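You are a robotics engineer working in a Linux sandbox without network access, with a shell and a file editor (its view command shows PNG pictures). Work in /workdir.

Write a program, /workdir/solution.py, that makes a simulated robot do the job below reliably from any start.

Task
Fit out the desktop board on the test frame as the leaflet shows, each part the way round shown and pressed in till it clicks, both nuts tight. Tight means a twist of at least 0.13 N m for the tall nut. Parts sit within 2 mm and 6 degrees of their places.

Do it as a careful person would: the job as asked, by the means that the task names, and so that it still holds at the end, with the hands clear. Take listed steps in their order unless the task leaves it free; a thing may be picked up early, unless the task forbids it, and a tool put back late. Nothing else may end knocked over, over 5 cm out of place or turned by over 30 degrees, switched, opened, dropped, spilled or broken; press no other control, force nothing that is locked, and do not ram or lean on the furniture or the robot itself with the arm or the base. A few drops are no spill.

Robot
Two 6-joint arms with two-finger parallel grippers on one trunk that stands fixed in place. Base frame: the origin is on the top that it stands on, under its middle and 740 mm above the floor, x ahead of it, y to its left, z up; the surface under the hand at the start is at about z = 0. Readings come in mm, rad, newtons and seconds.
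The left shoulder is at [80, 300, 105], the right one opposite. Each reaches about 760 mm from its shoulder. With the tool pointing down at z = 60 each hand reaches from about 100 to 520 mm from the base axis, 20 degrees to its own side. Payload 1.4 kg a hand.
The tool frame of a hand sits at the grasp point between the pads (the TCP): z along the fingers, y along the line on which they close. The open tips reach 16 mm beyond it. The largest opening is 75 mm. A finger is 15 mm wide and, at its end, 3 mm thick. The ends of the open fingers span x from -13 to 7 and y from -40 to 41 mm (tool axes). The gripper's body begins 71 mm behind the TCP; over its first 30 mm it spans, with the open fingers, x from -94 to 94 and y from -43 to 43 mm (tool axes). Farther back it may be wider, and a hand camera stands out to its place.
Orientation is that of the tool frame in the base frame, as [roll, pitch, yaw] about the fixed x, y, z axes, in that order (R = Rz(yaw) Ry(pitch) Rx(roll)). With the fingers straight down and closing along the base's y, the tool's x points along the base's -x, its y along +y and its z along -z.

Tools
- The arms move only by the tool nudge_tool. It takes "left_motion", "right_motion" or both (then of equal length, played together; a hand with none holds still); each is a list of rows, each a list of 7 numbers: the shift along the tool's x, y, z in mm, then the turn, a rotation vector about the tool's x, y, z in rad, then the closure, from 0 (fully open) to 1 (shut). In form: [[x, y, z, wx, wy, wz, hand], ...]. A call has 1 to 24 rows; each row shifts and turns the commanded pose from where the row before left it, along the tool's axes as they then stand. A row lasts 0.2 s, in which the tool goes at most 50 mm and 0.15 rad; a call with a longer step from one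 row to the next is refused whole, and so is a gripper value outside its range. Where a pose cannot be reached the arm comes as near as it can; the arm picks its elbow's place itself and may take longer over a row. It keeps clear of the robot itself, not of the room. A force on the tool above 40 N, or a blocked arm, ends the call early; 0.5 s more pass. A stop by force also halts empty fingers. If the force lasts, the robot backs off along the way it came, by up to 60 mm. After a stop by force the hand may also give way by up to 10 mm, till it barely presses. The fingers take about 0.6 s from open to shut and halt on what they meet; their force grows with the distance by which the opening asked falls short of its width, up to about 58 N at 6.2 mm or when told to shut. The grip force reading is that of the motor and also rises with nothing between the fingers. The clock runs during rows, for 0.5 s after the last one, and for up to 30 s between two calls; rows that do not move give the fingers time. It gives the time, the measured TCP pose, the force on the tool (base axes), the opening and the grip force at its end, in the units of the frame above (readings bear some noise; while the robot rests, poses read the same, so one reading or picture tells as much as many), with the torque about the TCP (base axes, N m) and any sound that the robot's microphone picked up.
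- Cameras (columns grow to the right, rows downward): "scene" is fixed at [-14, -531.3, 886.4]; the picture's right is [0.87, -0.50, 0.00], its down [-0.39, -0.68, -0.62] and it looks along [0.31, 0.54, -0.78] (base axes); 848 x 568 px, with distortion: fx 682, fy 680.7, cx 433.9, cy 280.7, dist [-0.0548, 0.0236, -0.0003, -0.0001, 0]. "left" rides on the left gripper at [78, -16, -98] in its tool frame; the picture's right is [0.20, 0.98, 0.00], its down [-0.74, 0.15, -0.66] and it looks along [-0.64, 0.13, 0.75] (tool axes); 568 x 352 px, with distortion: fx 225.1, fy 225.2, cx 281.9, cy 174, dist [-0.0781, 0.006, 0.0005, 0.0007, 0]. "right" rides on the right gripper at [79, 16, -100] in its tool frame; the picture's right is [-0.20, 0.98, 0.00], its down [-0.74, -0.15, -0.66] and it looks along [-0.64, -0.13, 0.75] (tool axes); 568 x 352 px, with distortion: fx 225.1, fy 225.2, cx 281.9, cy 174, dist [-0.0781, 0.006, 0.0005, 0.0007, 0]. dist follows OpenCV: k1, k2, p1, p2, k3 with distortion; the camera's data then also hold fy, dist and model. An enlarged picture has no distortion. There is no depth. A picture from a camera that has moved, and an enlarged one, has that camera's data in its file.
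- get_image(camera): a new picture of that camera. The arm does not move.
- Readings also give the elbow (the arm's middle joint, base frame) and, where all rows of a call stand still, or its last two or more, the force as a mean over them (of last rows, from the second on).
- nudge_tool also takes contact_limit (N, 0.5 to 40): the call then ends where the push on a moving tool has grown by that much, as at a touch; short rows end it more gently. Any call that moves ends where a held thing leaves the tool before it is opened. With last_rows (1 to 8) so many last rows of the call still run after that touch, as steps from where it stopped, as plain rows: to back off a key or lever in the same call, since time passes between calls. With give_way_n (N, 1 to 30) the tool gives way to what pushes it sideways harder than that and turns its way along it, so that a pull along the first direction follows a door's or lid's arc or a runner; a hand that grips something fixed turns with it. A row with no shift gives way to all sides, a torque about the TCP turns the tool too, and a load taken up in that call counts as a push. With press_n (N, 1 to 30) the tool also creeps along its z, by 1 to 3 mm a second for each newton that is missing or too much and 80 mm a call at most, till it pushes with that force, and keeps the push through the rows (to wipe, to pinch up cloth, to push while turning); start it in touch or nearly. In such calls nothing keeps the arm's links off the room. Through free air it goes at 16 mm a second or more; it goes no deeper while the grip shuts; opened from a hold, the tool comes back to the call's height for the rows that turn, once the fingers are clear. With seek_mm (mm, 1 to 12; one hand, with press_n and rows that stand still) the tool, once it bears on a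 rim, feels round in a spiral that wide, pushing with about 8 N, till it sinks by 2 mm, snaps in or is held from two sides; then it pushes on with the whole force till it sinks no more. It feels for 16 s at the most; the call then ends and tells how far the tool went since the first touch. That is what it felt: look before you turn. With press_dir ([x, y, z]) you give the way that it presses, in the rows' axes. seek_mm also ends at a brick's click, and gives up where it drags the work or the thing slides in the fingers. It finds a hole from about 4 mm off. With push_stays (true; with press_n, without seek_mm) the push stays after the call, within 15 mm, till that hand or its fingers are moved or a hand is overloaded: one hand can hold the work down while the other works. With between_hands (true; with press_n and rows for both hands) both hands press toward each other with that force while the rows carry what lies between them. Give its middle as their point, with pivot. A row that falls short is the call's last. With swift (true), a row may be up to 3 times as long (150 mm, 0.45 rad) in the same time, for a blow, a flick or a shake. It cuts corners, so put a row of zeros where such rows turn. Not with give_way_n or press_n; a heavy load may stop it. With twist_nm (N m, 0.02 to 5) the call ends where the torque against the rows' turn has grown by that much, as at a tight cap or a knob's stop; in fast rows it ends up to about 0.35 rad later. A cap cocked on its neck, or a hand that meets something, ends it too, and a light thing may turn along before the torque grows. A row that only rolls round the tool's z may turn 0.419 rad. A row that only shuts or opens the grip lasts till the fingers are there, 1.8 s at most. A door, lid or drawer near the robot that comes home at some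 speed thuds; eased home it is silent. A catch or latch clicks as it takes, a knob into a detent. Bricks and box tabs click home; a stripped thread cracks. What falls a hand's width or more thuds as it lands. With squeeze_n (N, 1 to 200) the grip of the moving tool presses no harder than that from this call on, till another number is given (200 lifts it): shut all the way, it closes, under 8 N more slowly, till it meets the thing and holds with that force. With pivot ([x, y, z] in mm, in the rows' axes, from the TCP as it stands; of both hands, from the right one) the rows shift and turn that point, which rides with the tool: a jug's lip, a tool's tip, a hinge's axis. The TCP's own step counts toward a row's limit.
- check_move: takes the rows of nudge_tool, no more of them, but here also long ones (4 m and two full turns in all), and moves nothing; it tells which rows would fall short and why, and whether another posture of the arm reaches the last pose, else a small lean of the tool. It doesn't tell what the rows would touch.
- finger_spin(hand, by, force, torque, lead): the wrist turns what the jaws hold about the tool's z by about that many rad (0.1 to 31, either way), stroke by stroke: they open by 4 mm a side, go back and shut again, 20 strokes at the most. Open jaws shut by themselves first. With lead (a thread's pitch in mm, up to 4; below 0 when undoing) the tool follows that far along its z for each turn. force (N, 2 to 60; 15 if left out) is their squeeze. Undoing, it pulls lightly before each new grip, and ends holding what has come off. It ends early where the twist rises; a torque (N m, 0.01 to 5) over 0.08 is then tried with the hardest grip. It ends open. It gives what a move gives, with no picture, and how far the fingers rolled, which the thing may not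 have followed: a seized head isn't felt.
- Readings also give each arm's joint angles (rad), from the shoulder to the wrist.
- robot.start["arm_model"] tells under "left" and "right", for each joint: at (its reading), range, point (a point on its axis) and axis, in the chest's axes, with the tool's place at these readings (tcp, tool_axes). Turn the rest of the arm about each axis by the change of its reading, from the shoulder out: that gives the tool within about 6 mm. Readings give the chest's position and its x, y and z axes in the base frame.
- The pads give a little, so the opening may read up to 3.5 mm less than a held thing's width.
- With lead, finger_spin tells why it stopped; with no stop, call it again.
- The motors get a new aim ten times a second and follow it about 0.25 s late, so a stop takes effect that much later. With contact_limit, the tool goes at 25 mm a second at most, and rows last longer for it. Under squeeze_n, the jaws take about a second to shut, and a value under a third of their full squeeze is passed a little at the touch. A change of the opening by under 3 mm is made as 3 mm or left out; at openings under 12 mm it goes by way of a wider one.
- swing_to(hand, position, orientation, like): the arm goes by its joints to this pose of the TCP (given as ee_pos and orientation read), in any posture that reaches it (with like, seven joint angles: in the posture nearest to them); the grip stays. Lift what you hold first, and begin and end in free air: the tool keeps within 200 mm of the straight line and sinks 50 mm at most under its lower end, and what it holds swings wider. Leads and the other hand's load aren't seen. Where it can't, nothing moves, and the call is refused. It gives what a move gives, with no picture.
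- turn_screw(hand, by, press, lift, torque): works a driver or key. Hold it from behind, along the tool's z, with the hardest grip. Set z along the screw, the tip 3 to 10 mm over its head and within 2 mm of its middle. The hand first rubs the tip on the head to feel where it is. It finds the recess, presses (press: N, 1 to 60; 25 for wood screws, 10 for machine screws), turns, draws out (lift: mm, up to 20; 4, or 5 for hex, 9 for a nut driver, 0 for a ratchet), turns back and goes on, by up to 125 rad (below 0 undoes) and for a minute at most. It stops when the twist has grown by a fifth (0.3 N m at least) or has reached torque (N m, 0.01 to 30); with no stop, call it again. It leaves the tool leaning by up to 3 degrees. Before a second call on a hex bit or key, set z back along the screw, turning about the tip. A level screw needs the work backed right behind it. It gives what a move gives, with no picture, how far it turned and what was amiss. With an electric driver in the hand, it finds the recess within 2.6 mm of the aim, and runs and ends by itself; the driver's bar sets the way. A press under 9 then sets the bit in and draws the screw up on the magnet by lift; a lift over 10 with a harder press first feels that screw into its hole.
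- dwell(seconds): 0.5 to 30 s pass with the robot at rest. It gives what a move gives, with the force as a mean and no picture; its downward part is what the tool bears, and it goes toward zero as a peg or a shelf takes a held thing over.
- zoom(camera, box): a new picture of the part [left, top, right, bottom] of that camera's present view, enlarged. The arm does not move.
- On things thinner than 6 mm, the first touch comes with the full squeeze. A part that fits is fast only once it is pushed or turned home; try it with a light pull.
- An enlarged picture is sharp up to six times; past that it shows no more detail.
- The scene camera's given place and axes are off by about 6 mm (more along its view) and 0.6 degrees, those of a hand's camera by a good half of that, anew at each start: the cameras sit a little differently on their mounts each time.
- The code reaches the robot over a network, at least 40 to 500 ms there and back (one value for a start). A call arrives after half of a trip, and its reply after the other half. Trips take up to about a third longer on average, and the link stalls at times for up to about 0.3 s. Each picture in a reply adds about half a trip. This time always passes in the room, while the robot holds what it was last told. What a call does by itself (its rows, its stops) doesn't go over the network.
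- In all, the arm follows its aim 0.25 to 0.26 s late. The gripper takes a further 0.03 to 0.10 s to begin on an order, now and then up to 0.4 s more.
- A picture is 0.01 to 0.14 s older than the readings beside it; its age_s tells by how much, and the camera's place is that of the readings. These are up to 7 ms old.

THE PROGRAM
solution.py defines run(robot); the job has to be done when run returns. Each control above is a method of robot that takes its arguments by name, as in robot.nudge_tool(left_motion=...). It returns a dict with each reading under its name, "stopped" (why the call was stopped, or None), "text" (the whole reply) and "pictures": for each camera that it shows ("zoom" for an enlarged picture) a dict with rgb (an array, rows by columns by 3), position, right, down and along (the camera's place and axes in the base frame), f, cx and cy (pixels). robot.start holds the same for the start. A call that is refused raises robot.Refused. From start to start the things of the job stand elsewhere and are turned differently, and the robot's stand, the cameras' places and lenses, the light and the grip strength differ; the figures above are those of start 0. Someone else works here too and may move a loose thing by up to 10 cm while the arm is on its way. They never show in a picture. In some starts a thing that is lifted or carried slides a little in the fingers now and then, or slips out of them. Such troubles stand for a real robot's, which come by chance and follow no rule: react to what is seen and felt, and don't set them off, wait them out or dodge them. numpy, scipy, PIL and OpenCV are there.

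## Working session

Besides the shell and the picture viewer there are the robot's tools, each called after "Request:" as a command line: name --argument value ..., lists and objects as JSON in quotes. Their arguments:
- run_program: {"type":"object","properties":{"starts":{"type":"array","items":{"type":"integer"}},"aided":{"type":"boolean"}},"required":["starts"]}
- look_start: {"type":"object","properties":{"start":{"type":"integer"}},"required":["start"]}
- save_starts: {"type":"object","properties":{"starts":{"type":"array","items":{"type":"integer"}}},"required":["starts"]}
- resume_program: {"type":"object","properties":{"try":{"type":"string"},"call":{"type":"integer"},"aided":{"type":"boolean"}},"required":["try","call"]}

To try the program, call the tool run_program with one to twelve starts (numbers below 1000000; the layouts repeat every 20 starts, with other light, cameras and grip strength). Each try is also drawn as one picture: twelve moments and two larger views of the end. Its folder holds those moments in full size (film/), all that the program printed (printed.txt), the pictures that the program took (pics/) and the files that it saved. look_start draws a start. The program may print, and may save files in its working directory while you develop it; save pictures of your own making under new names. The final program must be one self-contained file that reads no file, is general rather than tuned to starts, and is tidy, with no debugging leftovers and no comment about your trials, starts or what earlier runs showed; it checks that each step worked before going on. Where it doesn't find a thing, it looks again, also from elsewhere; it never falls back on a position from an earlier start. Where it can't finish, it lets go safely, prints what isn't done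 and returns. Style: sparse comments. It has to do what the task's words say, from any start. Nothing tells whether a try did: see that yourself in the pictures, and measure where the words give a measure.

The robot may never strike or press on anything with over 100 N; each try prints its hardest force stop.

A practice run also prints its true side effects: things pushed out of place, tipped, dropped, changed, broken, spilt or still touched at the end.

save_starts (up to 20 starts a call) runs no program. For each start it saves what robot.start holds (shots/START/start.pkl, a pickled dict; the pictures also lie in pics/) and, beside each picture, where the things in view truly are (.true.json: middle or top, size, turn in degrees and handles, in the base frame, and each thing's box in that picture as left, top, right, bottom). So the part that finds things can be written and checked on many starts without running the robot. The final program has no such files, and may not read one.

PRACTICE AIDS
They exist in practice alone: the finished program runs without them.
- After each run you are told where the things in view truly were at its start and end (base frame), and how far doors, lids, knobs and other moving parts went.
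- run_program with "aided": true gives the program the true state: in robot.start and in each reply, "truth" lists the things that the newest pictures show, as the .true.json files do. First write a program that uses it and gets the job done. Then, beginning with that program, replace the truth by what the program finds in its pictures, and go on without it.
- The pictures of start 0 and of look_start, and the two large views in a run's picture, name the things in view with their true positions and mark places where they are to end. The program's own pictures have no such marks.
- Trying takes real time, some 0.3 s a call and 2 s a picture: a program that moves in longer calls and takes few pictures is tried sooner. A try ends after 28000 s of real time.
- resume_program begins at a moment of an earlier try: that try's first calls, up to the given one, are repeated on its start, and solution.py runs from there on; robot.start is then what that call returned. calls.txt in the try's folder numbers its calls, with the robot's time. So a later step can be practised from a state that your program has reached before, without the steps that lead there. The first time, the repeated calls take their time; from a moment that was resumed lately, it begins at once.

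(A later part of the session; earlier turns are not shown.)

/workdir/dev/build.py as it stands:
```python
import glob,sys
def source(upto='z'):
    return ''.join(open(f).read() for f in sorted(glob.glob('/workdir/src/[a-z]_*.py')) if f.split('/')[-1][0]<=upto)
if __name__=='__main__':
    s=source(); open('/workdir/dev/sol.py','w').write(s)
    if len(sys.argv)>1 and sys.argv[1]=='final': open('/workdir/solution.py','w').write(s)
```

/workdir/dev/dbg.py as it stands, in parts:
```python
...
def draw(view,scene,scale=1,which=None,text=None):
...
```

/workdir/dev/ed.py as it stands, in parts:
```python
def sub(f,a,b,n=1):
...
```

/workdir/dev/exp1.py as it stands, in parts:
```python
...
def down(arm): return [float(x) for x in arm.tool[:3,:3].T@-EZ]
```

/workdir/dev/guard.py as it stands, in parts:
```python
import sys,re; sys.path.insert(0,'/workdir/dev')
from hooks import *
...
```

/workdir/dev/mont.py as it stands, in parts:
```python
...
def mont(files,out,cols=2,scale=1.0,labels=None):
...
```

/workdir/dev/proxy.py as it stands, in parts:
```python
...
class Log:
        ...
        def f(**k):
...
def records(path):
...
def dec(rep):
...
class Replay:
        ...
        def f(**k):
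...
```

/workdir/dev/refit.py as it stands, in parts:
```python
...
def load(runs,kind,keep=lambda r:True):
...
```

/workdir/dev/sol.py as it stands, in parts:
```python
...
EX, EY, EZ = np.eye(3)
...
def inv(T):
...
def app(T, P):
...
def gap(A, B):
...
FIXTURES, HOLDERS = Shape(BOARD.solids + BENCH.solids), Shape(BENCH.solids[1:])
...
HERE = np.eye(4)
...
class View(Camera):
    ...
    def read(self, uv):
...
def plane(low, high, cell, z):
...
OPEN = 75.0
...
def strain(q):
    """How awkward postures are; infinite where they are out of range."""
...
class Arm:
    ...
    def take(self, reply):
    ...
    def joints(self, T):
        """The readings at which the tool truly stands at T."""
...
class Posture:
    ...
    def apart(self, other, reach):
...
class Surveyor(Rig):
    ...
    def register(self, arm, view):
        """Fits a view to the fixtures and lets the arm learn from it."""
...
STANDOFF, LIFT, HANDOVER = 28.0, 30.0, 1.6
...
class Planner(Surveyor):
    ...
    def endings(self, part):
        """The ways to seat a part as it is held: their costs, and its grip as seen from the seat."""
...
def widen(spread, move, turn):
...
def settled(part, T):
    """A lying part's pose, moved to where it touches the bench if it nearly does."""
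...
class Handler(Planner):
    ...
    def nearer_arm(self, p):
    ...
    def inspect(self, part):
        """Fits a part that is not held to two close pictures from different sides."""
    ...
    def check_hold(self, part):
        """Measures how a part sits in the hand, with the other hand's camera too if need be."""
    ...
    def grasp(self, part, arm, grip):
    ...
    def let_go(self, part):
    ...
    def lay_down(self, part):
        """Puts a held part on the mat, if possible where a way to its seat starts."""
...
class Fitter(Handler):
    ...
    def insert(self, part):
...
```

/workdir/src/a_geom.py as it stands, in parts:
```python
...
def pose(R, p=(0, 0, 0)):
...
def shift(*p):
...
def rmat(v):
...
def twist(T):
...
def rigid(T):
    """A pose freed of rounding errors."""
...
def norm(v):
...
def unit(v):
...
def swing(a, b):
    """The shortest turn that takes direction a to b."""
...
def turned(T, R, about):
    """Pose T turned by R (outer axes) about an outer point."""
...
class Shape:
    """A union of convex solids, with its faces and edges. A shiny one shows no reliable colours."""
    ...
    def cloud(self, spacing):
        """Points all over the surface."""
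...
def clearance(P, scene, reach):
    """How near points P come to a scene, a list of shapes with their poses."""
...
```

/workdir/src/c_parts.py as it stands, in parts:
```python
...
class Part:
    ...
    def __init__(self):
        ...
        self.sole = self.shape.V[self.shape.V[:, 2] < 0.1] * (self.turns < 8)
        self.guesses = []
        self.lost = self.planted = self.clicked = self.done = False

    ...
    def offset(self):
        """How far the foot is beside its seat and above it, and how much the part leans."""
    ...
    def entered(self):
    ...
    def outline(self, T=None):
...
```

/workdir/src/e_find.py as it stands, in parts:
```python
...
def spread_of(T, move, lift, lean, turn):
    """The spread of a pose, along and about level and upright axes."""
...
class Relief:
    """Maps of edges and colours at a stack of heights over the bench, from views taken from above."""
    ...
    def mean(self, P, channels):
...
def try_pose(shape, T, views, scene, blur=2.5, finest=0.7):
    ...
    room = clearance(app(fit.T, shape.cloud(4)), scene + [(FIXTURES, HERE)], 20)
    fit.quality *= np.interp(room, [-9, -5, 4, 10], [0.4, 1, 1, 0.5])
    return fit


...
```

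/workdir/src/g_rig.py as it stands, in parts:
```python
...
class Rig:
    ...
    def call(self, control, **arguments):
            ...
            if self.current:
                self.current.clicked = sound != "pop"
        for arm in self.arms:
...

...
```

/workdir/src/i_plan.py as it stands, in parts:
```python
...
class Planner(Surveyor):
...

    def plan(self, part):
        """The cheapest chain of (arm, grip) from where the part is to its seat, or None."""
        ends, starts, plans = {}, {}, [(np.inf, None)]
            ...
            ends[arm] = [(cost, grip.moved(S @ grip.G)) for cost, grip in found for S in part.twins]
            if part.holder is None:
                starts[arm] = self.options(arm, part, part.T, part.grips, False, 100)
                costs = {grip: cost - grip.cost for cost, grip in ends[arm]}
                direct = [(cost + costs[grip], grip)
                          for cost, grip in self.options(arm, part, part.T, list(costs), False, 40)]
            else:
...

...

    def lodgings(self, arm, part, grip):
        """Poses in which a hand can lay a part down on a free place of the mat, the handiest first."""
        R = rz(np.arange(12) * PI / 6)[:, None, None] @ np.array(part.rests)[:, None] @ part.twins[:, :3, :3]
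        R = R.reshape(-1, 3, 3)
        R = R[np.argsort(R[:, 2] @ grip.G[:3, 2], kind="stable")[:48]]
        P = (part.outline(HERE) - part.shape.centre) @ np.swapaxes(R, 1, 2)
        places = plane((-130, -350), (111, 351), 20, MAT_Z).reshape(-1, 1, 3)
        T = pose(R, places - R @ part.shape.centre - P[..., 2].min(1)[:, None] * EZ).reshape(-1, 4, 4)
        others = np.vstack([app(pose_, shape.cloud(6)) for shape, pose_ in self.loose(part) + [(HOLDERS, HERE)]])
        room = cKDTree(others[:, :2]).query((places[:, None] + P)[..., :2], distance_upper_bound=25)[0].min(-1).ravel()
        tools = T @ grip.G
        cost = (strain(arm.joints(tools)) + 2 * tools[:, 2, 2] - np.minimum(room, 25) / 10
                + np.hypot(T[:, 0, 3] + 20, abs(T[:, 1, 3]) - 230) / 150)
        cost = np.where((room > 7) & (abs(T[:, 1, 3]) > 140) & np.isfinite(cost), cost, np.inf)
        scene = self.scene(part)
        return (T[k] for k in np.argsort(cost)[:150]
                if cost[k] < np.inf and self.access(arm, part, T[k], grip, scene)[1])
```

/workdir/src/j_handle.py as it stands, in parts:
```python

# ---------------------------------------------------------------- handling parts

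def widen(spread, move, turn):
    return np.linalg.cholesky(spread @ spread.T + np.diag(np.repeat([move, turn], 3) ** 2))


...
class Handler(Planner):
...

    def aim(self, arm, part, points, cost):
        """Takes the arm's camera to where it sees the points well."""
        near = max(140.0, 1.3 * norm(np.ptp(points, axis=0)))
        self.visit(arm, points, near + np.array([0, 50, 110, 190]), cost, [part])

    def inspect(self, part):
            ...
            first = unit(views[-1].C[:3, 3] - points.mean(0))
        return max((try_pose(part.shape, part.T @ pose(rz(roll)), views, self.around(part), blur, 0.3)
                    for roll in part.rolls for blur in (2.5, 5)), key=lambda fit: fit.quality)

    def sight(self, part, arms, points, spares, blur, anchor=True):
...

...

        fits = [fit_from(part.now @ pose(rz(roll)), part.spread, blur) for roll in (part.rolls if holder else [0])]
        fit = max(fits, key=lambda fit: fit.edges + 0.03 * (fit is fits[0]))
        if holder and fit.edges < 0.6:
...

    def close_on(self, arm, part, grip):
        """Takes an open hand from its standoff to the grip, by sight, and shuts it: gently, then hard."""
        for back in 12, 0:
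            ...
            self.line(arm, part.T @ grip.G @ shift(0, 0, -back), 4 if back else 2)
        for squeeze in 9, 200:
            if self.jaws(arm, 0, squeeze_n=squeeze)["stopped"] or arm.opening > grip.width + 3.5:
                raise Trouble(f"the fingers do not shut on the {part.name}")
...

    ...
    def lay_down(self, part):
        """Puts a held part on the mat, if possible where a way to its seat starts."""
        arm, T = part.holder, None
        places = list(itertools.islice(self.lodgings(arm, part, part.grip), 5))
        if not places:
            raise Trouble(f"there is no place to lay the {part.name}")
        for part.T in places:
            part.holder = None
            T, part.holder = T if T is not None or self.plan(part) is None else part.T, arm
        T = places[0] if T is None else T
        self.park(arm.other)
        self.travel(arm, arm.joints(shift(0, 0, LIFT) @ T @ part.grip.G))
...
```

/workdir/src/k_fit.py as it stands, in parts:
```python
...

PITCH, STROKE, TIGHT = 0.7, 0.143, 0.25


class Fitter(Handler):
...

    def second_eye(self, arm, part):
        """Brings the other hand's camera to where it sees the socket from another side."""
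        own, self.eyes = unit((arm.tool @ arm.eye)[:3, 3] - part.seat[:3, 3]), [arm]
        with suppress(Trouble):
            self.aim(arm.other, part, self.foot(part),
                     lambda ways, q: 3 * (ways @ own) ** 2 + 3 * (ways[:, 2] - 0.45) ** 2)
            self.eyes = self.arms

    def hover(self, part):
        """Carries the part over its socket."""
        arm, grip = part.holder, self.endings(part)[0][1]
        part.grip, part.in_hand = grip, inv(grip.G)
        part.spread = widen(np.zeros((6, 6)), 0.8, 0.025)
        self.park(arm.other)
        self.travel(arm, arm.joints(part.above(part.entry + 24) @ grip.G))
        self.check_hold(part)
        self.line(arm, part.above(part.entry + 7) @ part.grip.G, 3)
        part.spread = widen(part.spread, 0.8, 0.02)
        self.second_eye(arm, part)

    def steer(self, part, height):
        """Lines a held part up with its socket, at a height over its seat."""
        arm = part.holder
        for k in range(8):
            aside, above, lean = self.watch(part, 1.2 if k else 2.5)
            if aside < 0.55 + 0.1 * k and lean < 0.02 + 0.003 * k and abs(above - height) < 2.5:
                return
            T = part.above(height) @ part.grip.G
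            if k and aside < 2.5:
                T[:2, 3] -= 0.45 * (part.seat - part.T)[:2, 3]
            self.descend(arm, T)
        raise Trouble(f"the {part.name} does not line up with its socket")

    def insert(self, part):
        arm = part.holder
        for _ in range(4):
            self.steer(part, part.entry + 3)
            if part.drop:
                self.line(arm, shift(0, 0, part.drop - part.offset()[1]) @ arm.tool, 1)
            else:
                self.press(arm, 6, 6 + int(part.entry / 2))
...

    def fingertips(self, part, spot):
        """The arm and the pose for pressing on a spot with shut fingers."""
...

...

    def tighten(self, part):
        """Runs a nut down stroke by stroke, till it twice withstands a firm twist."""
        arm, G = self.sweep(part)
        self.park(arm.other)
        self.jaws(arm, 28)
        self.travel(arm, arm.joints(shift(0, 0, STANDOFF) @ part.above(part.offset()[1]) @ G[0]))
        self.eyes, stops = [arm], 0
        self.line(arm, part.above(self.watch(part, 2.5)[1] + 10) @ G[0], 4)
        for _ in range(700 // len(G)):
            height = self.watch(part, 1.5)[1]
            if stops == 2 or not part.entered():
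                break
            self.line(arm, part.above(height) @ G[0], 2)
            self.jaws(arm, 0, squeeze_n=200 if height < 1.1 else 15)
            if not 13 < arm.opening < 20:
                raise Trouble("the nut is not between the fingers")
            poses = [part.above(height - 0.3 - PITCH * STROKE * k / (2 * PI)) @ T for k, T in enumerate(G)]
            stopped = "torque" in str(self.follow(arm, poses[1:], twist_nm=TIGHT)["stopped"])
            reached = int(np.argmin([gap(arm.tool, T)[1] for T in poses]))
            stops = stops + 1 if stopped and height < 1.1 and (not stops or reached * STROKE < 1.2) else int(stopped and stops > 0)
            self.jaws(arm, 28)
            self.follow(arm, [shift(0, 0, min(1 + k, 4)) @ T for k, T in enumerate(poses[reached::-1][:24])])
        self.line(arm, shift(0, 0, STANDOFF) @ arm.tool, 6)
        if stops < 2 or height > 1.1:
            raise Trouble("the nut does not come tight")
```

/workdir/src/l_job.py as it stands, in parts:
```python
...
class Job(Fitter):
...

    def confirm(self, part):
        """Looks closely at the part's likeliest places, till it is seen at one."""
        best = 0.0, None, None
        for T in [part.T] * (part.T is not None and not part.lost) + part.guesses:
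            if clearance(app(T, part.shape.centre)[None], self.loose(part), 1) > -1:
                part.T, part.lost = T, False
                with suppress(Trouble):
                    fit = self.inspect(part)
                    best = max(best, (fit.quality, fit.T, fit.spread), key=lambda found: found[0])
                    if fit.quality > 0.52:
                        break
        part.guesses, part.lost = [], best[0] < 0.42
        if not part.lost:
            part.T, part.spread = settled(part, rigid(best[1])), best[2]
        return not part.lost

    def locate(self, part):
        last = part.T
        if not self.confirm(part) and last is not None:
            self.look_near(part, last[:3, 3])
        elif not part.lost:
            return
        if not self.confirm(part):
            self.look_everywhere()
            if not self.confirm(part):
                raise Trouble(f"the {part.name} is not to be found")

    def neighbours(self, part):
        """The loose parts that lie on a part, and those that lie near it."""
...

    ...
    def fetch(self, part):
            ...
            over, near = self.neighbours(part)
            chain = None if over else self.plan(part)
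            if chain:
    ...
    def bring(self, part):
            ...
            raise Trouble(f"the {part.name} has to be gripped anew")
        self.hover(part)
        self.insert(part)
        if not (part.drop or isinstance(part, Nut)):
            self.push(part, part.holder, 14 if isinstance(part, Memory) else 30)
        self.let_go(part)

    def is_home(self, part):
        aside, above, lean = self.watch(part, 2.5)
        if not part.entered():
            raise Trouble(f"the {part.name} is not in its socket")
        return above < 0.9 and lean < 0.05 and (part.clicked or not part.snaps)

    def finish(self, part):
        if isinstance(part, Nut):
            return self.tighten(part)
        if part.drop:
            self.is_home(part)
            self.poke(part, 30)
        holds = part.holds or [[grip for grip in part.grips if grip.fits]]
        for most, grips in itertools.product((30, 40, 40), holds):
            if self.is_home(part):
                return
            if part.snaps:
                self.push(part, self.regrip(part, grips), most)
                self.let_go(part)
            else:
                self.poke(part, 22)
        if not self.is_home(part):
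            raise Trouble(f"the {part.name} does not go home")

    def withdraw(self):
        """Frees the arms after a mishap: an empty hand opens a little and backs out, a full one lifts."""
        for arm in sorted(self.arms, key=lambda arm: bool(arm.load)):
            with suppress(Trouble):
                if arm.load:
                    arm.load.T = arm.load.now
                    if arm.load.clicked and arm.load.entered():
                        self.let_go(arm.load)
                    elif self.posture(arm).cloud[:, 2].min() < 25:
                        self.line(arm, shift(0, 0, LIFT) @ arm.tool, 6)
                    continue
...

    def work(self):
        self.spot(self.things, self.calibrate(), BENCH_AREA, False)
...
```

```bash
cd /workdir; cat dev/ed.py; cat > /tmp/e1.py <<'EOF'
import sys; sys.path.insert(0,'/workdir/dev')
from ed import sub
sub('src/c_parts.py','''        self.guesses = []
        self.lost = self.planted = self.clicked = self.done = False''','''        self.guesses, self.clicks = [], 0
        self.lost = self.planted = self.done = False''')
sub('src/g_rig.py','''                self.current.clicked = sound != "pop"''','''                self.current.clicks = 0 if sound == "pop" else self.current.clicks + 1''')
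sub('src/e_find.py','''    fit.quality *= np.interp(room, [-9, -5, 4, 10], [0.4, 1, 1, 0.5])
    return fit''','''    grounded = np.interp(room, [-9, -5, 4, 10], [0.4, 1, 1, 0.5])
    fit.quality, fit.trust = grounded * fit.quality, grounded * fit.edges * min(1, 2 * fit.colours)
    return fit''')
sub('src/j_handle.py','''    def aim(self, arm, part, points, cost):
        """Takes the arm's camera to where it sees the points well."""
        near = max(140.0, 1.3 * norm(np.ptp(points, axis=0)))
        self.visit(arm, points, near + np.array([0, 50, 110, 190]), cost, [part])''','''    def aim(self, arm, part, points, cost, later=None):
        """Takes the arm's camera to where it sees the points well."""
        near = max(140.0, 1.3 * norm(np.ptp(points, axis=0)))
        self.visit(arm, points, near + np.array([0, 50, 110, 190]), cost, [part], later)''')
sub('src/j_handle.py','''        return max((try_pose(part.shape, part.T @ pose(rz(roll)), views, self.around(part), blur, 0.3)
                    for roll in part.rolls for blur in (2.5, 5)), key=lambda fit: fit.quality)
''','''        fits = [try_pose(part.shape, part.T @ pose(rz(roll)), views, self.around(part), blur, 0.3)
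                for roll in part.rolls for blur in (2.5, 5)]
        if max(fit.trust for fit in fits) < SURE:
            fits += [try_pose(part.shape, shift(move) @ turned(part.T, rz(turn), points.mean(0)), views, self.around(part),
                              2.5, 0.3) for move in (6 * EX, -6 * EX, 6 * EY, -6 * EY) for turn in (0.25, -0.25)]
        return max(fits, key=lambda fit: fit.trust)
''')
sub('src/j_handle.py','''# ---------------------------------------------------------------- handling parts
''','''# ---------------------------------------------------------------- handling parts

SURE, DOUBTFUL = 0.68, 0.57

''')
sub('src/j_handle.py','''        fits = [fit_from(part.now @ pose(rz(roll)), part.spread, blur) for roll in (part.rolls if holder else [0])]
''','''        if part.planted and not holder:
            fits = [fit_from(T, spread_of(T, 0.5, 2.5, 0.03, 0.03), blur) for T in (part.T, part.seat)]
        else:
            fits = [fit_from(part.now @ pose(rz(roll)), part.spread, blur) for roll in (part.rolls if holder else [0])]
''')
sub('src/j_handle.py','''by sight, and shuts it: gently, then hard."""''','''by sight, and shuts it; on a wide part gently at first."""''')
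sub('src/j_handle.py','''        for squeeze in 9, 200:
''','''        for squeeze in (9, 200) if grip.width > 16 else (200,):
''')
sub('src/j_handle.py','''        arm, T = part.holder, None
        places = list(itertools.islice(self.lodgings(arm, part, part.grip), 5))
        if not places:
            raise Trouble(f"there is no place to lay the {part.name}")
        for part.T in places:
            part.holder = None
            T, part.holder = T if T is not None or self.plan(part) is None else part.T, arm
        T = places[0] if T is None else T
''','''        arm, places = part.holder, list(itertools.islice(self.lodgings(part.holder, part, part.grip), 5))
        if not places:
            raise Trouble(f"there is no place to lay the {part.name}")
        T = next((T for T in places if self.plan(part, T)), places[0])
''')
sub('src/i_plan.py','''    def plan(self, part):
        """The cheapest chain of (arm, grip) from where the part is to its seat, or None."""''','''    def plan(self, part, T=None):
        """The cheapest chain of (arm, grip) to the part's seat, from the pose T or else from its holder; or None."""''')
sub('src/i_plan.py','''            if part.holder is None:
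                starts[arm] = self.options(arm, part, part.T, part.grips, False, 100)''','''            if T is not None:
                starts[arm] = self.options(arm, part, T, part.grips, False, 100)''')
sub('src/i_plan.py','''                direct = [(cost + costs[grip], grip)
                          for cost, grip in self.options(arm, part, part.T, list(costs), False, 40)]''','''                direct = [(cost + costs[grip], grip) for cost, grip in self.options(arm, part, T, list(costs), False, 40)]''')
s=open('src/i_plan.py').read()
s=s[:s.index('    def lodgings(')]+'''    def lodgings(self, arm, part, grip):
        """Poses in which a hand can lay a part on a free place of the mat: the handiest first, aslant if need be."""
        rests = (np.array(part.rests)[:, None] @ part.twins[:, :3, :3]).reshape(-1, 3, 3)
        rests = rests[np.argsort(rests[:, 2] @ grip.G[:3, 2], kind="stable")[:4]]
        places, scene = plane((-130, -350), (111, 351), 20, MAT_Z).reshape(-1, 1, 3), self.scene(part)
        others = cKDTree(np.vstack([app(T, shape.cloud(6)) for shape, T in self.loose(part) + [(HOLDERS, HERE)]])[:, :2])
        for slant in 0, 0.5, 1:
            R = np.array([rmat(slant * unit(np.cross(EZ, rest @ grip.G[:3, 2]))) @ rest for rest in rests])
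            R = (rz(np.arange(12) * PI / 6)[:, None] @ R).reshape(-1, 3, 3)
            P = (part.outline(HERE) - part.shape.centre) @ np.swapaxes(R, 1, 2)
            T = pose(R, places - R @ part.shape.centre - P[..., 2].min(1)[:, None] * EZ).reshape(-1, 4, 4)
            room = others.query((places[:, None] + P)[..., :2], distance_upper_bound=25)[0].min(-1).ravel()
            tools = T @ grip.G
            cost = (strain(arm.joints(tools)) + 2 * tools[:, 2, 2] - np.minimum(room, 25) / 10
                    + np.hypot(T[:, 0, 3] + 20, abs(T[:, 1, 3]) - 230) / 150)
            cost = np.where((room > 7 + 8 * slant) & (abs(T[:, 1, 3]) > 140) & np.isfinite(cost), cost, np.inf)
            yield from (T[k] for k in np.argsort(cost)[:150]
                        if cost[k] < np.inf and self.access(arm, part, T[k], grip, scene)[1])
'''
open('src/i_plan.py','w').write(s)
EOF
python3 /tmp/e1.py
```

```text
def sub(f,a,b,n=1):
    f='/workdir/'+f; s=open(f).read(); assert s.count(a)==n,(f,a,s.count(a)); open(f,'w').write(s.replace(a,b))
```

```bash
cd /workdir; cat > /tmp/e2.py <<'EOF'
import sys; sys.path.insert(0,'/workdir/dev')
from ed import sub
s=open('src/k_fit.py').read()
a=s.index('    def second_eye('); b=s.index('    def fingertips(')
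s=s[:a]+'''    def second_eye(self, arm, part):
        """Brings the other hand's camera to where it sees the socket from another side."""
        own, self.eyes = unit((arm.tool @ arm.eye)[:3, 3] - part.seat[:3, 3]), [arm]
        later = arm.joints(part.above(part.drop) @ part.grip.G) if part.holder else None
        with suppress(Trouble):
            self.aim(arm.other, part, self.foot(part),
                     lambda ways, q: 3 * (ways @ own) ** 2 + 3 * (ways[:, 2] - 0.45) ** 2, later)
            self.eyes = self.arms

    def stands(self, part):
        """Whether fresh looks from two sides show a part in its socket."""
        arm = self.nearer_arm(part.seat[:3, 3])
        self.park(arm.other)
        self.aim(arm, part, part.outline(), lambda ways, q: 4 * (ways[:, 2] - 0.75) ** 2)
        self.second_eye(arm, part)
        with suppress(Trouble):
            self.watch(part, 2.5)
            return part.entered()
        return False

    def fit_for_socket(self, part):
        """The best grip, as seen from the seat, that a held part's present one amounts to."""
        for _, grip in self.endings(part):
            return grip
        raise Trouble(f"the {part.name} has shifted in the fingers")

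    def hover(self, part):
        """Carries the part over its socket."""
        arm, grip = part.holder, self.fit_for_socket(part)
        part.grip, part.in_hand = grip, inv(grip.G)
        part.spread = widen(np.zeros((6, 6)), 1.0, 0.03)
        self.park(arm.other)
        self.travel(arm, arm.joints(part.above(part.entry + 24) @ grip.G))
        self.check_hold(part)
        self.fit_for_socket(part)
        part.spread = widen(part.spread, 1.5, 0.03)
        self.second_eye(arm, part)

    def steer(self, part, height):
        """Lines a held part up with its socket, at a height over its seat."""
        arm = part.holder
        for k in range(9):
            aside, above, lean = self.watch(part, 1.2 if k > 1 else 2.5)
            if aside < 0.55 + 0.1 * k and lean < 0.02 + 0.003 * k and abs(above - height) < 2.5:
                return
            if not k:
                self.fit_for_socket(part)
            T = part.above(height) @ part.grip.G
            if k > 1 and aside < 2.5:
                T[:2, 3] -= 0.45 * (part.seat - part.T)[:2, 3]
            self.descend(arm, T)
        raise Trouble(f"the {part.name} does not line up with its socket")

    def insert(self, part):
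        arm = part.holder
        for _ in range(4):
            self.steer(part, part.entry + 3)
            if part.drop:
                self.line(arm, shift(0, 0, part.drop - part.offset()[1]) @ arm.tool, 1)
            else:
                self.press(arm, 6, 6 + int(part.entry / 2))
            if part.clicks:
                part.T, part.planted = part.seat, True
                return
            aside, above, _ = self.watch(part, 2.5)
            part.planted = part.entered() or bool(part.drop) and aside < 1 and above < part.entry + 0.6
            if part.planted:
                return
            self.line(arm, shift(0, 0, max(part.entry + 6 - above, 4)) @ arm.tool, 2)
        raise Trouble(f"the {part.name} does not enter its socket")

    def push(self, part, arm, most):
        """Presses ever harder till the part clicks, and takes the push off again."""
        clicks = part.clicks
        for force in 14, 22, 30:
            if force <= most and part.clicks == clicks:
                self.press(arm, force, 8)
        with suppress(Trouble):
            for _ in range(most - 30):
                if part.clicks != clicks or norm(arm.force) > most - 4:
                    break
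                self.line(arm, shift(0, 0, -1.5) @ arm.tool, 0.6)
        self.press(arm, 1, 6)

    def shove(self, part, grips, most):
        """Takes hold of a part that stands in its socket, and pushes it down."""
        options = [(cost, arm, grip) for arm in self.arms
                   for cost, grip in self.options(arm, part, part.T, grips, True, 4)]
        if not options:
            raise Trouble(f"no hand can take hold of the {part.name}")
        _, arm, grip = min(options, key=lambda option: option[0])
        self.grasp(part, arm, grip)
        self.mishaps.pop()
        self.push(part, arm, most)
        self.let_go(part)
        self.eyes = [arm]

'''+s[b:]
a=s.index('    def tighten(')
s=s[:a]+'''    def tighten(self, part):
        """Runs a nut down stroke by stroke, till it twice withstands a firm twist."""
        arm, G = self.sweep(part)
        self.park(arm.other)
        self.jaws(arm, 28)
        self.travel(arm, arm.joints(shift(0, 0, STANDOFF) @ part.above(part.offset()[1]) @ G[0]))
        self.eyes, stops = [arm], 0
        to_go = self.watch(part, 2.5)[1]
        self.line(arm, part.above(to_go + 10) @ G[0], 4)
        for _ in range(700 // len(G)):
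            height = self.watch(part, 1.5)[1]
            if stops == 2 or not part.entered():
                break
            self.line(arm, part.above(height) @ G[0], 2)
            self.jaws(arm, 0, squeeze_n=200 if min(height, to_go) < 1.2 else 15)
            if not 13 < arm.opening < 20:
                raise Trouble("the nut is not between the fingers")
            poses = [part.above(height - 0.3 - LEAD * k) @ T for k, T in enumerate(G)]
            resisted = "torque" in str(self.follow(arm, poses[1:], twist_nm=TIGHT)["stopped"])
            reached = int(np.argmin([gap(arm.tool, T)[1] for T in poses]))
            to_go -= LEAD * reached
            if not resisted or height > 1.5:
                stops = 0
            elif not stops or reached * STROKE < 1.2:
                stops += 1
            self.jaws(arm, 28)
            self.follow(arm, [shift(0, 0, min(1 + k, 4)) @ T for k, T in enumerate(poses[reached::-1][:24])])
        self.line(arm, shift(0, 0, STANDOFF) @ arm.tool, 6)
        if stops < 2 or height > 1.5 or not part.entered():
            raise Trouble("the nut does not come tight")
'''
s=s.replace('''PITCH, STROKE, TIGHT = 0.7, 0.143, 0.25
''','''# A row's turn of a nut, how far the thread takes it in that turn, and the twist that counts as tight.
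STROKE, LEAD, TIGHT = 0.143, 0.016, 0.25
''')
open('src/k_fit.py','w').write(s)

s=open('src/l_job.py').read()
a=s.index('    def confirm('); b=s.index('    def neighbours(')
s=s[:a]+'''    def confirm(self, part):
        """Looks closely at the part's likeliest places, till it is seen at one."""
        best = 0.0, None, None
        for T in [part.T] * (part.T is not None and not part.lost) + part.guesses:
            if best[0] < SURE and clearance(app(T, part.shape.centre)[None], self.loose(part), 1) > -1:
                part.T, part.lost = T, False
                with suppress(Trouble):
                    fit = self.inspect(part)
                    best = max(best, (fit.trust, fit.T, fit.spread), key=lambda found: found[0])
        part.guesses, part.lost = [], best[0] < DOUBTFUL
        if not part.lost:
            part.T, part.spread = settled(part, rigid(best[1])), best[2]
        return not part.lost

    def locate(self, part):
        last = part.T
        if self.confirm(part):
            return
        if last is not None:
            self.look_near(part, last[:3, 3])
        if not self.confirm(part):
            self.look_everywhere()
            if not self.confirm(part):
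                raise Trouble(f"the {part.name} is not to be found")

'''+s[b:]
s=s.replace("chain = None if over else self.plan(part)","chain = None if over else self.plan(part, part.T)")
a=s.index('        self.hover(part)\n'); b=s.index('    def work(')
s=s[:a]+'''        self.hover(part)
        self.insert(part)
        if part.first_push and not part.clicks:
            self.push(part, part.holder, part.first_push)
        self.let_go(part)

    def height(self, part):
        """How far a part in its socket stands above its seat."""
        aside, above, lean = self.watch(part, 2.5)
        if not (part.entered() or part.clicks and aside < 2.2 and lean < 0.14):
            raise Trouble(f"the {part.name} is not in its socket")
        return above

    def drive_home(self, part):
        """Presses a part that stands in its socket till it has clicked and is seen to be down."""
        holds = part.holds or [None]
        for k, (most, grips) in enumerate(itertools.product((30, 40, 40), holds)):
            above = self.height(part)
            if above < (1.3 if k < len(holds) else 2.2) and (part.clicks or not part.snaps):
                return
            most = 22 if part.clicks or not part.snaps else most
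            if grips:
                self.shove(part, grips, most)
            else:
                self.poke(part, most)
        if self.height(part) > (2.2 if part.clicks else 0.7):
            raise Trouble(f"the {part.name} does not go home")

    def withdraw(self):
        """Frees the arms after a mishap: an empty hand opens a little and backs out, a full one lifts."""
        for arm in sorted(self.arms, key=lambda arm: bool(arm.load)):
            with suppress(Trouble):
                if arm.load and arm.load.planted:
                    self.let_go(arm.load)
                elif arm.load:
                    if self.posture(arm).cloud[:, 2].min() < 25:
                        self.line(arm, shift(0, 0, LIFT) @ arm.tool, 6)
                else:
                    if arm.closure == 1:
                        self.jaws(arm, min(arm.opening + 10, OPEN))
                    posture = self.posture(arm)
                    if min(posture.room(self.scene(), 15), posture.apart(self.posture(arm.other), 15)) < 15:
                        self.line(arm, arm.tool @ shift(0, 0, -STANDOFF), 6)

    def attempt(self, part):
        for arm in self.arms:
            if arm.load:
                self.check_hold(arm.load)
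            if arm.load not in (None, part):
                self.lay_down(arm.load)
        if not (part.holder or part.planted and self.stands(part)):
            part.planted = False
            self.locate(part)
            part.planted = part.entered() and self.stands(part)
            if not part.planted:
                part.clicks = 0
                self.fetch(part)
        if part.holder:
            self.bring(part)
        if isinstance(part, Nut):
            self.tighten(part)
        else:
            self.drive_home(part)

    def fit(self, part):
        self.current = part
        if isinstance(part, Fan):
            cooler = next(thing for thing in self.things if isinstance(thing, Cooler))
            part.seat = shift(*cooler.T[:2, 3], part.seat[2, 3])
        for _ in range(ATTEMPTS):
            try:
                self.attempt(part)
                part.done = True
                return
            except (Trouble, ValueError) as trouble:
                print(f"{part.name}: {trouble}")
                self.withdraw()
        raise Trouble(f"the {part.name} could not be fitted")

'''+s[b:]
open('src/l_job.py','w').write(s)
EOF
python3 /tmp/e2.py; python3 dev/build.py; cat dev/pl.py; cat dev/fake.py
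```

```text
import sys; sys.path.insert(0,'/workdir/dev')
from det import *
def gs(g): 
    p=app(g.G,[-1,0,TIP]); return f"tip{np.round(p).astype(int)} z{np.round(g.G[:3,2],1)} w{g.width}".replace('  ',' ').replace('[ ','[').replace(' 0. ',' 0 ')
def world(n):
    V,L,R=survey(n); r=Planner.__new__(Planner); r.left,r.right=r.arms=L,R; r.chance=np.random.default_rng(0)
    r.things=[K() for K in KINDS]
    for p,T in zip(r.things,pickle.load(open(f'/workdir/dev/det/{n}.pkl','rb'))): p.T=T
    for p in r.things:
        for _ in range(2): p.T=shift(0,0,-clearance(app(p.T,p.shape.cloud(2.5)),[(FIXTURES,HERE),(TABLE,HERE)],6))@p.T
    for k,p in enumerate(r.things): p.seat=shift(p.seats[sum(type(o) is type(p) for o in r.things[:k])])
    return r
if __name__=='__main__':
  for n in sys.argv[1:]:
    r=world(int(n)); out=[]; t0=time.time()
    for p in r.things:
        t=time.time(); pl=r.plan(p)
        if len(sys.argv)==2: print(p.name,f'{r.cost:.2f} {time.time()-t:.1f}s',pl and [a.name[0]+' '+gs(g) for a,g in pl])
        out.append(f"{p.name[:3]} "+(''.join(a.name[0] for a,g in pl)+f"{r.cost:.1f}/{np.degrees(angle(pl[-1][1].G[:3,2],-EZ)):.0f}" if pl else 'NONE'))
        p.T=p.seat
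    print(n,f'{time.time()-t0:.0f}s',' '.join(out),flush=True)
import sys; sys.path.insert(0,'/workdir/dev')
from dbg import *
class Fake:
    class Refused(Exception): pass
    def __init__(s,n): s.start=pickle.load(open(f'/workdir/shots/{n}/start.pkl','rb')); s.st=dict(s.start); s.t=0
    def nudge_tool(s,**k):
        for h,sd in(('left',-1),('right',1)):
            if h+'_motion' in k:
                T=pose(Rotation.from_euler('xyz',s.st[h+'_orientation']).as_matrix(),s.st[h+'_ee_pos'])
                for r in k[h+'_motion']:
                    assert norm(r[:3])<=50 and norm(r[3:6])<=.15,r
                    T=T@step(np.array(r[:6])); s.t+=.2
                s.t+=.8; s.st[h+'_opening']=75*(1-r[6]); s.st[h+'_ee_pos']=T[:3,3]; s.st[h+'_orientation']=Rotation.from_matrix(T[:3,:3]).as_euler('xyz'); s.st[h+'_joint angles']=np.insert(inverse(sd,T),2,0)
        return dict(s.st)
if __name__=='__main__':
  f=Fake(1); r=Surveyor(f); r.park(r.right); print(r.right.reading[:3,3])
  for a in r.arms:
    r.look_down(a,0,0,400,(-.25,.1,1),0); print(a.q,(a.tool@a.eye)[:3,3],a.tool[:3,3])
    for b in r.arms: b.rough_base=shift(-355,100,TABLE_Z)
    for l in BOARD_LOOKS+AREA_LOOKS:
        t=time.time(); r.look_down(a,*l); print(l,a.q,(a.tool@a.eye)[:3,3].round(),a.tool[:3,3].round(),round(f.t),round(time.time()-t,2))
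    r.park(a)
```

```bash
cd /workdir; python3 dev/lg.py 022_start10 356 550 | cut -c1-230; cat dev/det.py; cat dev/dbg.py
```

```text
356 ## ok nut 0.4 0.2 0.3 | ## > nut
361 inspect nut e0.39 c0.44 at (-159.5 214.9 -26.2) z (-0.15 -0.96 0.26)
366 inspect nut e0.48 c0.72 at (-56.1 -110.4 -8.8) z (-0.99 0.04 -0.15)
371 inspect nut e0.47 c0.65 at (-56.8 112.7 -8.2) z (-0.98 0.01 -0.21)
376 inspect nut e0.48 c0.69 at (-94.2 -73.7 -8.4) z (0.04 -1.00 -0.02)
376 -- look_near nut | spot nut(-161 214 -26)+3
390 inspect nut e0.93 c0.67 at (-162.8 215.4 -25.1) z (-0.30 -0.95 0.09)
390 plan nut 4.1 ['l tip(4 1 38) z(1.0 0.3 0.0) w17.8', 'r tip(-7 4 13) z(-0.9 0.5 0.0) w11', 'l tip(0 0 31) z(0.0 0.0 -1.0) w17.8']
390 -- grasp nut | l jaws 33.8 | e0.88 a0.16 c0 | e0.85 c0 | l jaws 15.4 | l jaws 14.7 | e0.91 c0
400 plan nut 3.8 ['l tip(5 2 38) z(1.0 0.3 0.0) w17.8', 'r tip(-7 4 13) z(-0.9 0.5 0.0) w11', 'l tip(0 0 31) z(0.0 0.0 -1.0) w17.8']
400 -- hand_over nut | r jaws 23.0 | e0.89 c0 | e0.92 c0 | r jaws 9.2 | r jaws 8.7 | l jaws 28.8 | e0.90 c0
414 plan nut 2.0 ['r tip(-7 4 12) z(-0.9 0.5 -0.0) w11', 'l tip(0 0 31) z(0.0 0.0 -1.0) w17.8']
414 -- hand_over nut | l jaws 28.8 | e0.86 c0 | e0.84 c0 | l jaws 15.4 | l jaws 14.7 | r jaws 22.8 | e0.90 c0
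430 plan nut -0.6 ['l tip(0 1 30) z(0.0 -0.0 -1.0) w17.8']
430 -- hover nut
432 ## nut: the nut has slipped out of the fingers
432 -- withdraw  | l jaws 9.9 | -- look_near nut | spot nut(95 -76 -12)+3
446 inspect nut e0.43 c0.68 at (94.0 -74.4 -9.2) z (-0.03 -0.99 -0.11)
450 inspect nut e0.52 c0.65 at (13.1 -88.5 6.3) z (1.00 -0.02 -0.02)
455 inspect nut e0.45 c0.54 at (-103.1 80.5 9.9) z (0.23 0.86 -0.46)
460 inspect nut e0.45 c0.61 at (51.5 -89.7 15.3) z (-0.99 0.10 0.05)
460 -- look_everywhere 
521 spot nut(-27 -63 6)+3 fan(85 315 -22)+3 memo(12 250 -20)+3 memo(-33 250 -21)+2 powe(-42 -289 -15)+3 boot(-68 -314 -20)+0 beep(-135 -296 -15)+3 grap(-109 -233 -21)+2 test(60 -244 -21)+1
525 inspect nut e0.93 c0.69 at (-26.3 -63.8 6.0) z (-0.09 0.99 0.09)
525 plan nut inf None | -- move_aside nut
525 ## nut: no hand can pick the nut up
525 -- withdraw 
529 inspect nut e0.94 c0.74 at (-26.3 -63.2 5.6) z (-0.09 0.99 0.10)
529 plan nut inf None | -- move_aside nut
529 ## nut: no hand can pick the nut up
529 -- withdraw 
533 inspect nut e0.89 c0.77 at (-26.7 -62.7 5.4) z (-0.09 0.99 0.09)
533 plan nut inf None | -- move_aside nut
533 ## nut: no hand can pick the nut up
533 -- withdraw 
537 inspect nut e0.92 c0.75 at (-26.7 -63.3 5.6) z (-0.10 0.99 0.09)
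537 plan nut inf None | -- move_aside nut
537 ## nut: no hand can pick the nut up
537 -- withdraw 
541 inspect nut e0.91 c0.76 at (-26.1 -63.8 6.1) z (-0.09 0.99 0.09)
541 plan nut inf None | -- move_aside nut
541 ## nut: no hand can pick the nut up
541 -- withdraw 
545 inspect nut e0.92 c0.75 at (-26.1 -63.7 5.8) z (-0.09 0.99 0.09)
545 plan nut inf None | -- move_aside nut
545 ## nut: no hand can pick the nut up
545 -- withdraw 
549 inspect nut e0.91 c0.76 at (-26.3 -63.7 5.7) z (-0.09 0.99 0.09)
549 plan nut inf None | -- move_aside nut
549 ## nut: no hand can pick the nut up
549 -- withdraw 
549 ## Stopped: the nut could not be fitted.
549 -- withdraw 
550 ## Not done: nut, fan, memory stick, memory stick, power module, boot stick, beeper, graphics card, test card.
import sys,glob,json; sys.path.insert(0,'/workdir/dev')
from dbg import *
def survey(n):
    f=sorted(glob.glob(f'/workdir/runs/*_start{n}/survey.pkl'))[-1]
    V,L,R=pickle.load(open(f,'rb'))
    for v in V: v.rgb=v.rgb.astype(np.float32)
    return V,L,R
def truth(n):
    T={}
    for f in glob.glob(f'/workdir/shots/{n}/pics/*.true.json'):
        for th in json.load(open(f))['things']: T[th['name'],tuple(th['centre'])]=th
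    B=[np.array(c)+[70,315,0] for (m,c) in T if 'boot' in m] or [np.array(c)+[95,-175,0] for (m,c) in T if 'processor' in m]; B=B[0]; B[2]=29.5
    return [(m,np.array(c)-B,th) for (m,c),th in T.items()]
KEY={'processor':'processor','cooler':'finned','nut':'nut','fan':'fan','memory stick':'memory','power module':'power','boot stick':'boot','beeper':'beeper','graphics card':'graphics','test card':'test card'}
def detect(n,verbose=True):
    V,L,R=survey(n); TR=truth(n); t=time.time()
    rel=Relief(V,(-240,-460),(160,460)); P=rel.P
    allowed=np.float32((abs(P[...,0])>100)|(abs(P[...,1])>118))
    parts=[K() for K in KINDS]; scene=[(TABLE,HERE)]; out=[]
    for p in sorted(parts,key=lambda p:-np.prod(p.shape.high-p.shape.low)):
        F=search(p,rel,scene,allowed); f=F[0]; p.T=f.T; p.fit=f; scene=scene+[(p.shape,p.T)]
        c=app(f.T,p.shape.centre); tr=[(norm(c-x),th) for m,x,th in TR if KEY[p.name] in m]
        d,th=min(tr,key=lambda a:a[0]) if tr else (-1,{'tilt':-1})
        tilt=np.degrees(angle(f.T[:3,2],EZ))
        other=[g for g in F if gap(g.T@shift(p.shape.centre),f.T@shift(p.shape.centre))[0]>12]
        bad=d>7 or abs(tilt-th['tilt'])>12
        if bad or verbose or p.name in('nut','beeper'): out.append(f"{p.name[:4]}{'!' if bad else ''} {f.quality:.2f}/{other[0].quality if other else 0:.2f}"+(f"(d{d:.0f} t{tilt:.0f}/{th['tilt']} e{f.edges:.2f} c{f.colours:.2f})" if bad or verbose else ''))
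    print(n,f'{time.time()-t:.0f}s',' '.join(out),flush=True)
    pickle.dump([p.T for p in parts],open(f'/workdir/dev/det/{n}.pkl','wb'))
    return parts,V,rel
if __name__=='__main__':
    for n in sys.argv[1:]: detect(int(n),len(sys.argv)<3)
import sys,time; sys.path.insert(0,'/workdir/dev')
import sol
from sol import *
from proxy import *
from mont import mont
np.set_printoptions(precision=2,suppress=True,linewidth=170)
def draw(view,scene,scale=1,which=None,text=None):
    im=cv2.resize(np.ascontiguousarray((np.clip(view.rgb[...,::-1],0,1)*255).astype(np.uint8)),None,fx=scale,fy=scale,interpolation=cv2.INTER_CUBIC)
    for k in (range(len(scene)) if which is None else which):
        e=Edges(view,[scene[k]]+scene[:k]+scene[k+1:],spacing=4/scale,most=4000)
        for u in e.uv: cv2.circle(im,tuple(np.round(((u+.5)*scale-.5)).astype(int)),0,(255,0,255) if k%2==0 else (0,255,255),-1)
    if text: cv2.putText(im,text,(3,im.shape[0]-6),0,.5,(0,0,0),3); cv2.putText(im,text,(3,im.shape[0]-6),0,.5,(0,255,255),1)
    return im
def tw(T): v=twist(T); return np.r_[v[:3],np.degrees(v[3:])]
def wrap(owner,name,after):
    f=getattr(owner,name)
    def g(*a,**k):
        t=time.process_time(); r=f(*a,**k); after(r,time.process_time()-t,*a,**k); return r
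    setattr(owner,name,g)
def plot(panels,W=1300,H=170,out='/tmp/a.png'):
    """panels: list of list of (x,y,line)"""
    ims=[]; cols=[(200,60,0),(0,100,240),(0,160,0),(160,0,160)]
    for P in panels:
        im=np.full((H,W,3),255,np.uint8); X=np.concatenate([p[0] for p in P]); Y=np.concatenate([p[1] for p in P])
        for (x,y,line),c in zip(P,cols):
            uv=np.int32(np.c_[50+(np.array(x)-X.min())/np.ptp(X)*(W-60),H-8-(np.array(y)-Y.min())/max(np.ptp(Y),1e-9)*(H-16)])
            if line: cv2.polylines(im,[uv],False,c,1,cv2.LINE_AA)
            for u in uv: cv2.circle(im,tuple(map(int,u)),2,c,-1)
        for v,y in((Y.max(),14),(Y.min(),H-4)): cv2.putText(im,f'{v:.2f}',(0,y),0,.4,(0,0,0))
        im[-1]=0; ims.append(im)
    cv2.imwrite(out,np.vstack(ims))
```

```bash
cd /workdir; cat > dev/views.py <<'EOF'
from dbg import *
class Stub:
    class Refused(Exception): pass
    def __init__(s,rep): s.rep=rep
    def zoom(s,**k): return s.rep
    get_image=zoom
def job_at(run,n):
    d=f'/workdir/runs/{run}'; cp=max(f for f in glob.glob(d+'/cp/*.pkl') if int(f[-8:-4])<=n)
    r=pickle.load(open(cp,'rb')); r.current=None; r.__dict__.setdefault('mishaps',[])
    for p in r.things:
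        p.shape=Shape(type(p).solids,p.shiny); p.__dict__.setdefault('planted',p.done); p.__dict__.setdefault('clicks',0)
    return r,records(d+'/calls.pkl')
def views(r,R,a,b,register=True):
    V=[]
    for n in range(1,b+1):
        name,k,rep=R[n]
        if 'left_ee_pos' in rep:
            for arm in r.arms: arm.take(rep)
        if n>=a and name in('zoom','get_image'):
            arm=getattr(r,k['camera']); arm.fix=HERE; r.robot=Stub(dec(rep)); v=r.snap(arm,k.get('box')); v.n=n
            v.ok=r.register(arm,v) if register else None; V.append(v)
    return V
EOF
cat > /tmp/t1.py <<'EOF'
import sys; sys.path.insert(0,'/workdir/dev')
from views import *
r,R=job_at('022_start10',434)
nut=r.things[3]; nut.lost=True
V=views(r,R,434,442); print([(v.n,v.ok) for v in V])
print(R[432][2]['text'][:700]); print(len(R[431][1].get('left_motion',[])),len(R[432][1].get('left_motion',[])))
T=pose(swing(EZ,(-0.09,.99,.09)),(-26.3,-63.8,6))
mont([draw(v,[(nut.shape,T),(FIXTURES,HERE)]+r.loose(),1,[0]) for v in V],'/tmp/a.png',2,1,['']*9)
EOF
python3 /tmp/t1.py
```

```text
[(436, np.True_), (438, np.True_), (440, np.True_), (442, np.True_)]
t: 773.4
left_ee_pos: [320.8, -18.0, 169.9]
left_orientation: [-2.752, -0.05, -2.363]
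left_force: [-0.5, 0.5, -0.8]
left_ft_torque: [-0.01, -0.03, 0.01]
left_opening: 0.0
left_gripper_force: 38.6
left_joint angles: [0.75, 0.182, 0.0, 1.529, 1.042, 1.508, 1.552]
left_elbow: [109.9, 254.0, 364.9]
right_ee_pos: [335.3, -432.1, 252.2]
right_orientation: [3.128, 0.393, 2.684]
right_force: [-0.2, -0.6, 0.3]
right_ft_torque: [0.01, -0.01, -0.03]
right_opening: 22.8
right_gripper_force: 0.1
right_joint angles: [-0.456, 0.052, 0.0, 1.251, 1.445, 1.557, 0.002]
right_elbow: [90.0, -315.1, 369.1]
left joints allow a turn about the tool's z of: [3.665, -0.349]
chest position: [-0.2, 0.0, 105.1]
chest axe
0 10
```

View /tmp/a.png

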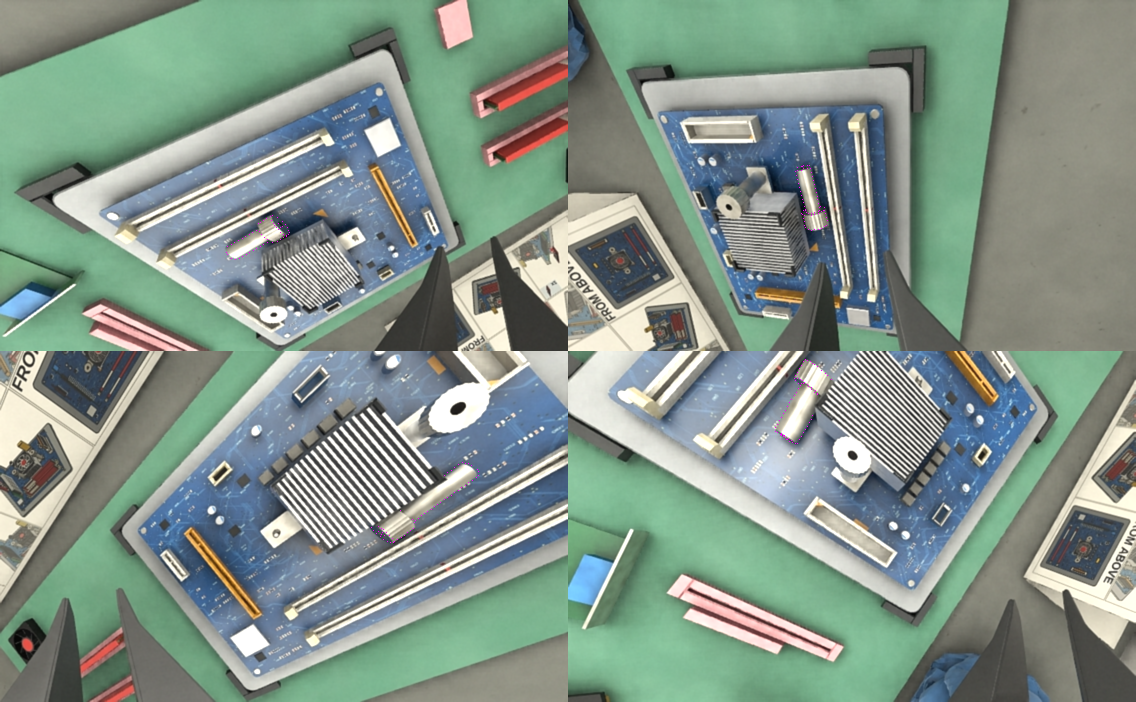

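```bash
cd /workdir; cat > /tmp/t1.py <<'EOF'
import sys; sys.path.insert(0,'/workdir/dev')
from views import *
r,R=job_at('022_start10',434)
nut=r.things[3]; nut.lost=True
V=views(r,R,434,442)
T0=pose(swing(EZ,(-0.09,.99,.09)),(-26.3,-63.8,6)); c0=app(T0,nut.shape.centre)
p=np.array([15,-60]); area=np.clip(p[:2] + [[-170], [170]], *WIDE_AREA)
t=time.time(); rel=Relief(V,*area); scene=r.around(nut)
allowed=np.ones(rel.P.shape[:2],np.float32)*rel.free(scene[1:]) * np.where(rel.free([(HOLDERS, HERE)]), 1, 0.7).astype(np.float32)
G=rel.guesses(nut,allowed,60); print(time.time()-t)
for k,T in enumerate(G):
    d=norm(app(T,nut.shape.centre)-c0)
    if d<15 or k<6:
        f=try_pose(nut.shape,T,best_views(V,nut.shape,T,scene,3),scene); print(k,f'd{d:.0f}',app(T,nut.shape.centre),T[:3,2],f'e{f.edges:.2f} c{f.colours:.2f} q{f.quality:.2f}')
f=try_pose(nut.shape,T0,best_views(V,nut.shape,T0,scene,3),scene);print(f'true e{f.edges:.2f} c{f.colours:.2f} q{f.quality:.2f}')
EOF
python3 /tmp/t1.py; python3 dev/pl4.py 2>&1 | head -3; cat dev/pl4.py
```

```text
1.4140756130218506
0 d232 [175.    66.   -17.36] [-0.09  0.94  0.32] e0.64 c0.66 q0.52
1 d88 [-95.  -98.   -2.5] [ 0.05 -1.    0.07] e0.49 c0.58 q0.37
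2 d81 [ 37.   -90.     8.67] [1.   0.   0.07] e0.69 c0.58 q0.53
3 d241 [175.    84.   -17.36] [-0.09  0.94  0.32] e0.64 c0.66 q0.52
4 d87 [ -81.   -110.     -1.46] [-0.99  0.09  0.07] e0.47 c0.64 q0.37
5 d211 [177.     0.   -17.36] [ 0.09 -0.94  0.32] e0.59 c0.60 q0.46
30 d15 [-25.   -28.    10.17] [-0.99  0.09  0.07] e0.73 c0.53 q0.21
40 d3 [-31.   -42.    10.17] [-0.33  0.94  0.07] e0.64 c0.66 q0.52
42 d14 [-41.   -42.    14.14] [0.26 0.91 0.32] e0.61 c0.53 q0.45
true e0.88 c0.77 q0.77
import sys; sys.path.insert(0,'/workdir/dev')
from pl import *
from collections import Counter
for a in sys.argv[1:]:
    n,k=map(int,a.split(':')); r=world(n)
    for p in r.things[:k]: p.T=p.seat
    p=r.things[k]; sc=r.scene(p)
    for arm in r.arms:
        C=Counter()
        for g in p.grips:
            tool=p.T@g.G
            if tool[2,2]>-.6: continue
            q=arm.joints(np.array([tool, tool @ shift(0, 0, -STANDOFF), shift(0, 0, LIFT) @ tool]))
            if not clears_part(arm,p,g,6.): continue
            if not np.isfinite(strain(q).sum()): C['joints']+=1; continue
            P=Posture(arm,q[0],g.width+6)
            why=[f'scene{i}' for i,s in enumerate(sc) if clearance(P.cloud,[s],2)<0]+['self']*(P.from_balls(P.balls[2:12])<0)+['balls']*(clearance(P.balls[8:],sc,50)<42)
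            C[' '.join(why) or 'ok']+=1
        print(a,p.name,arm.name,dict(C))
```

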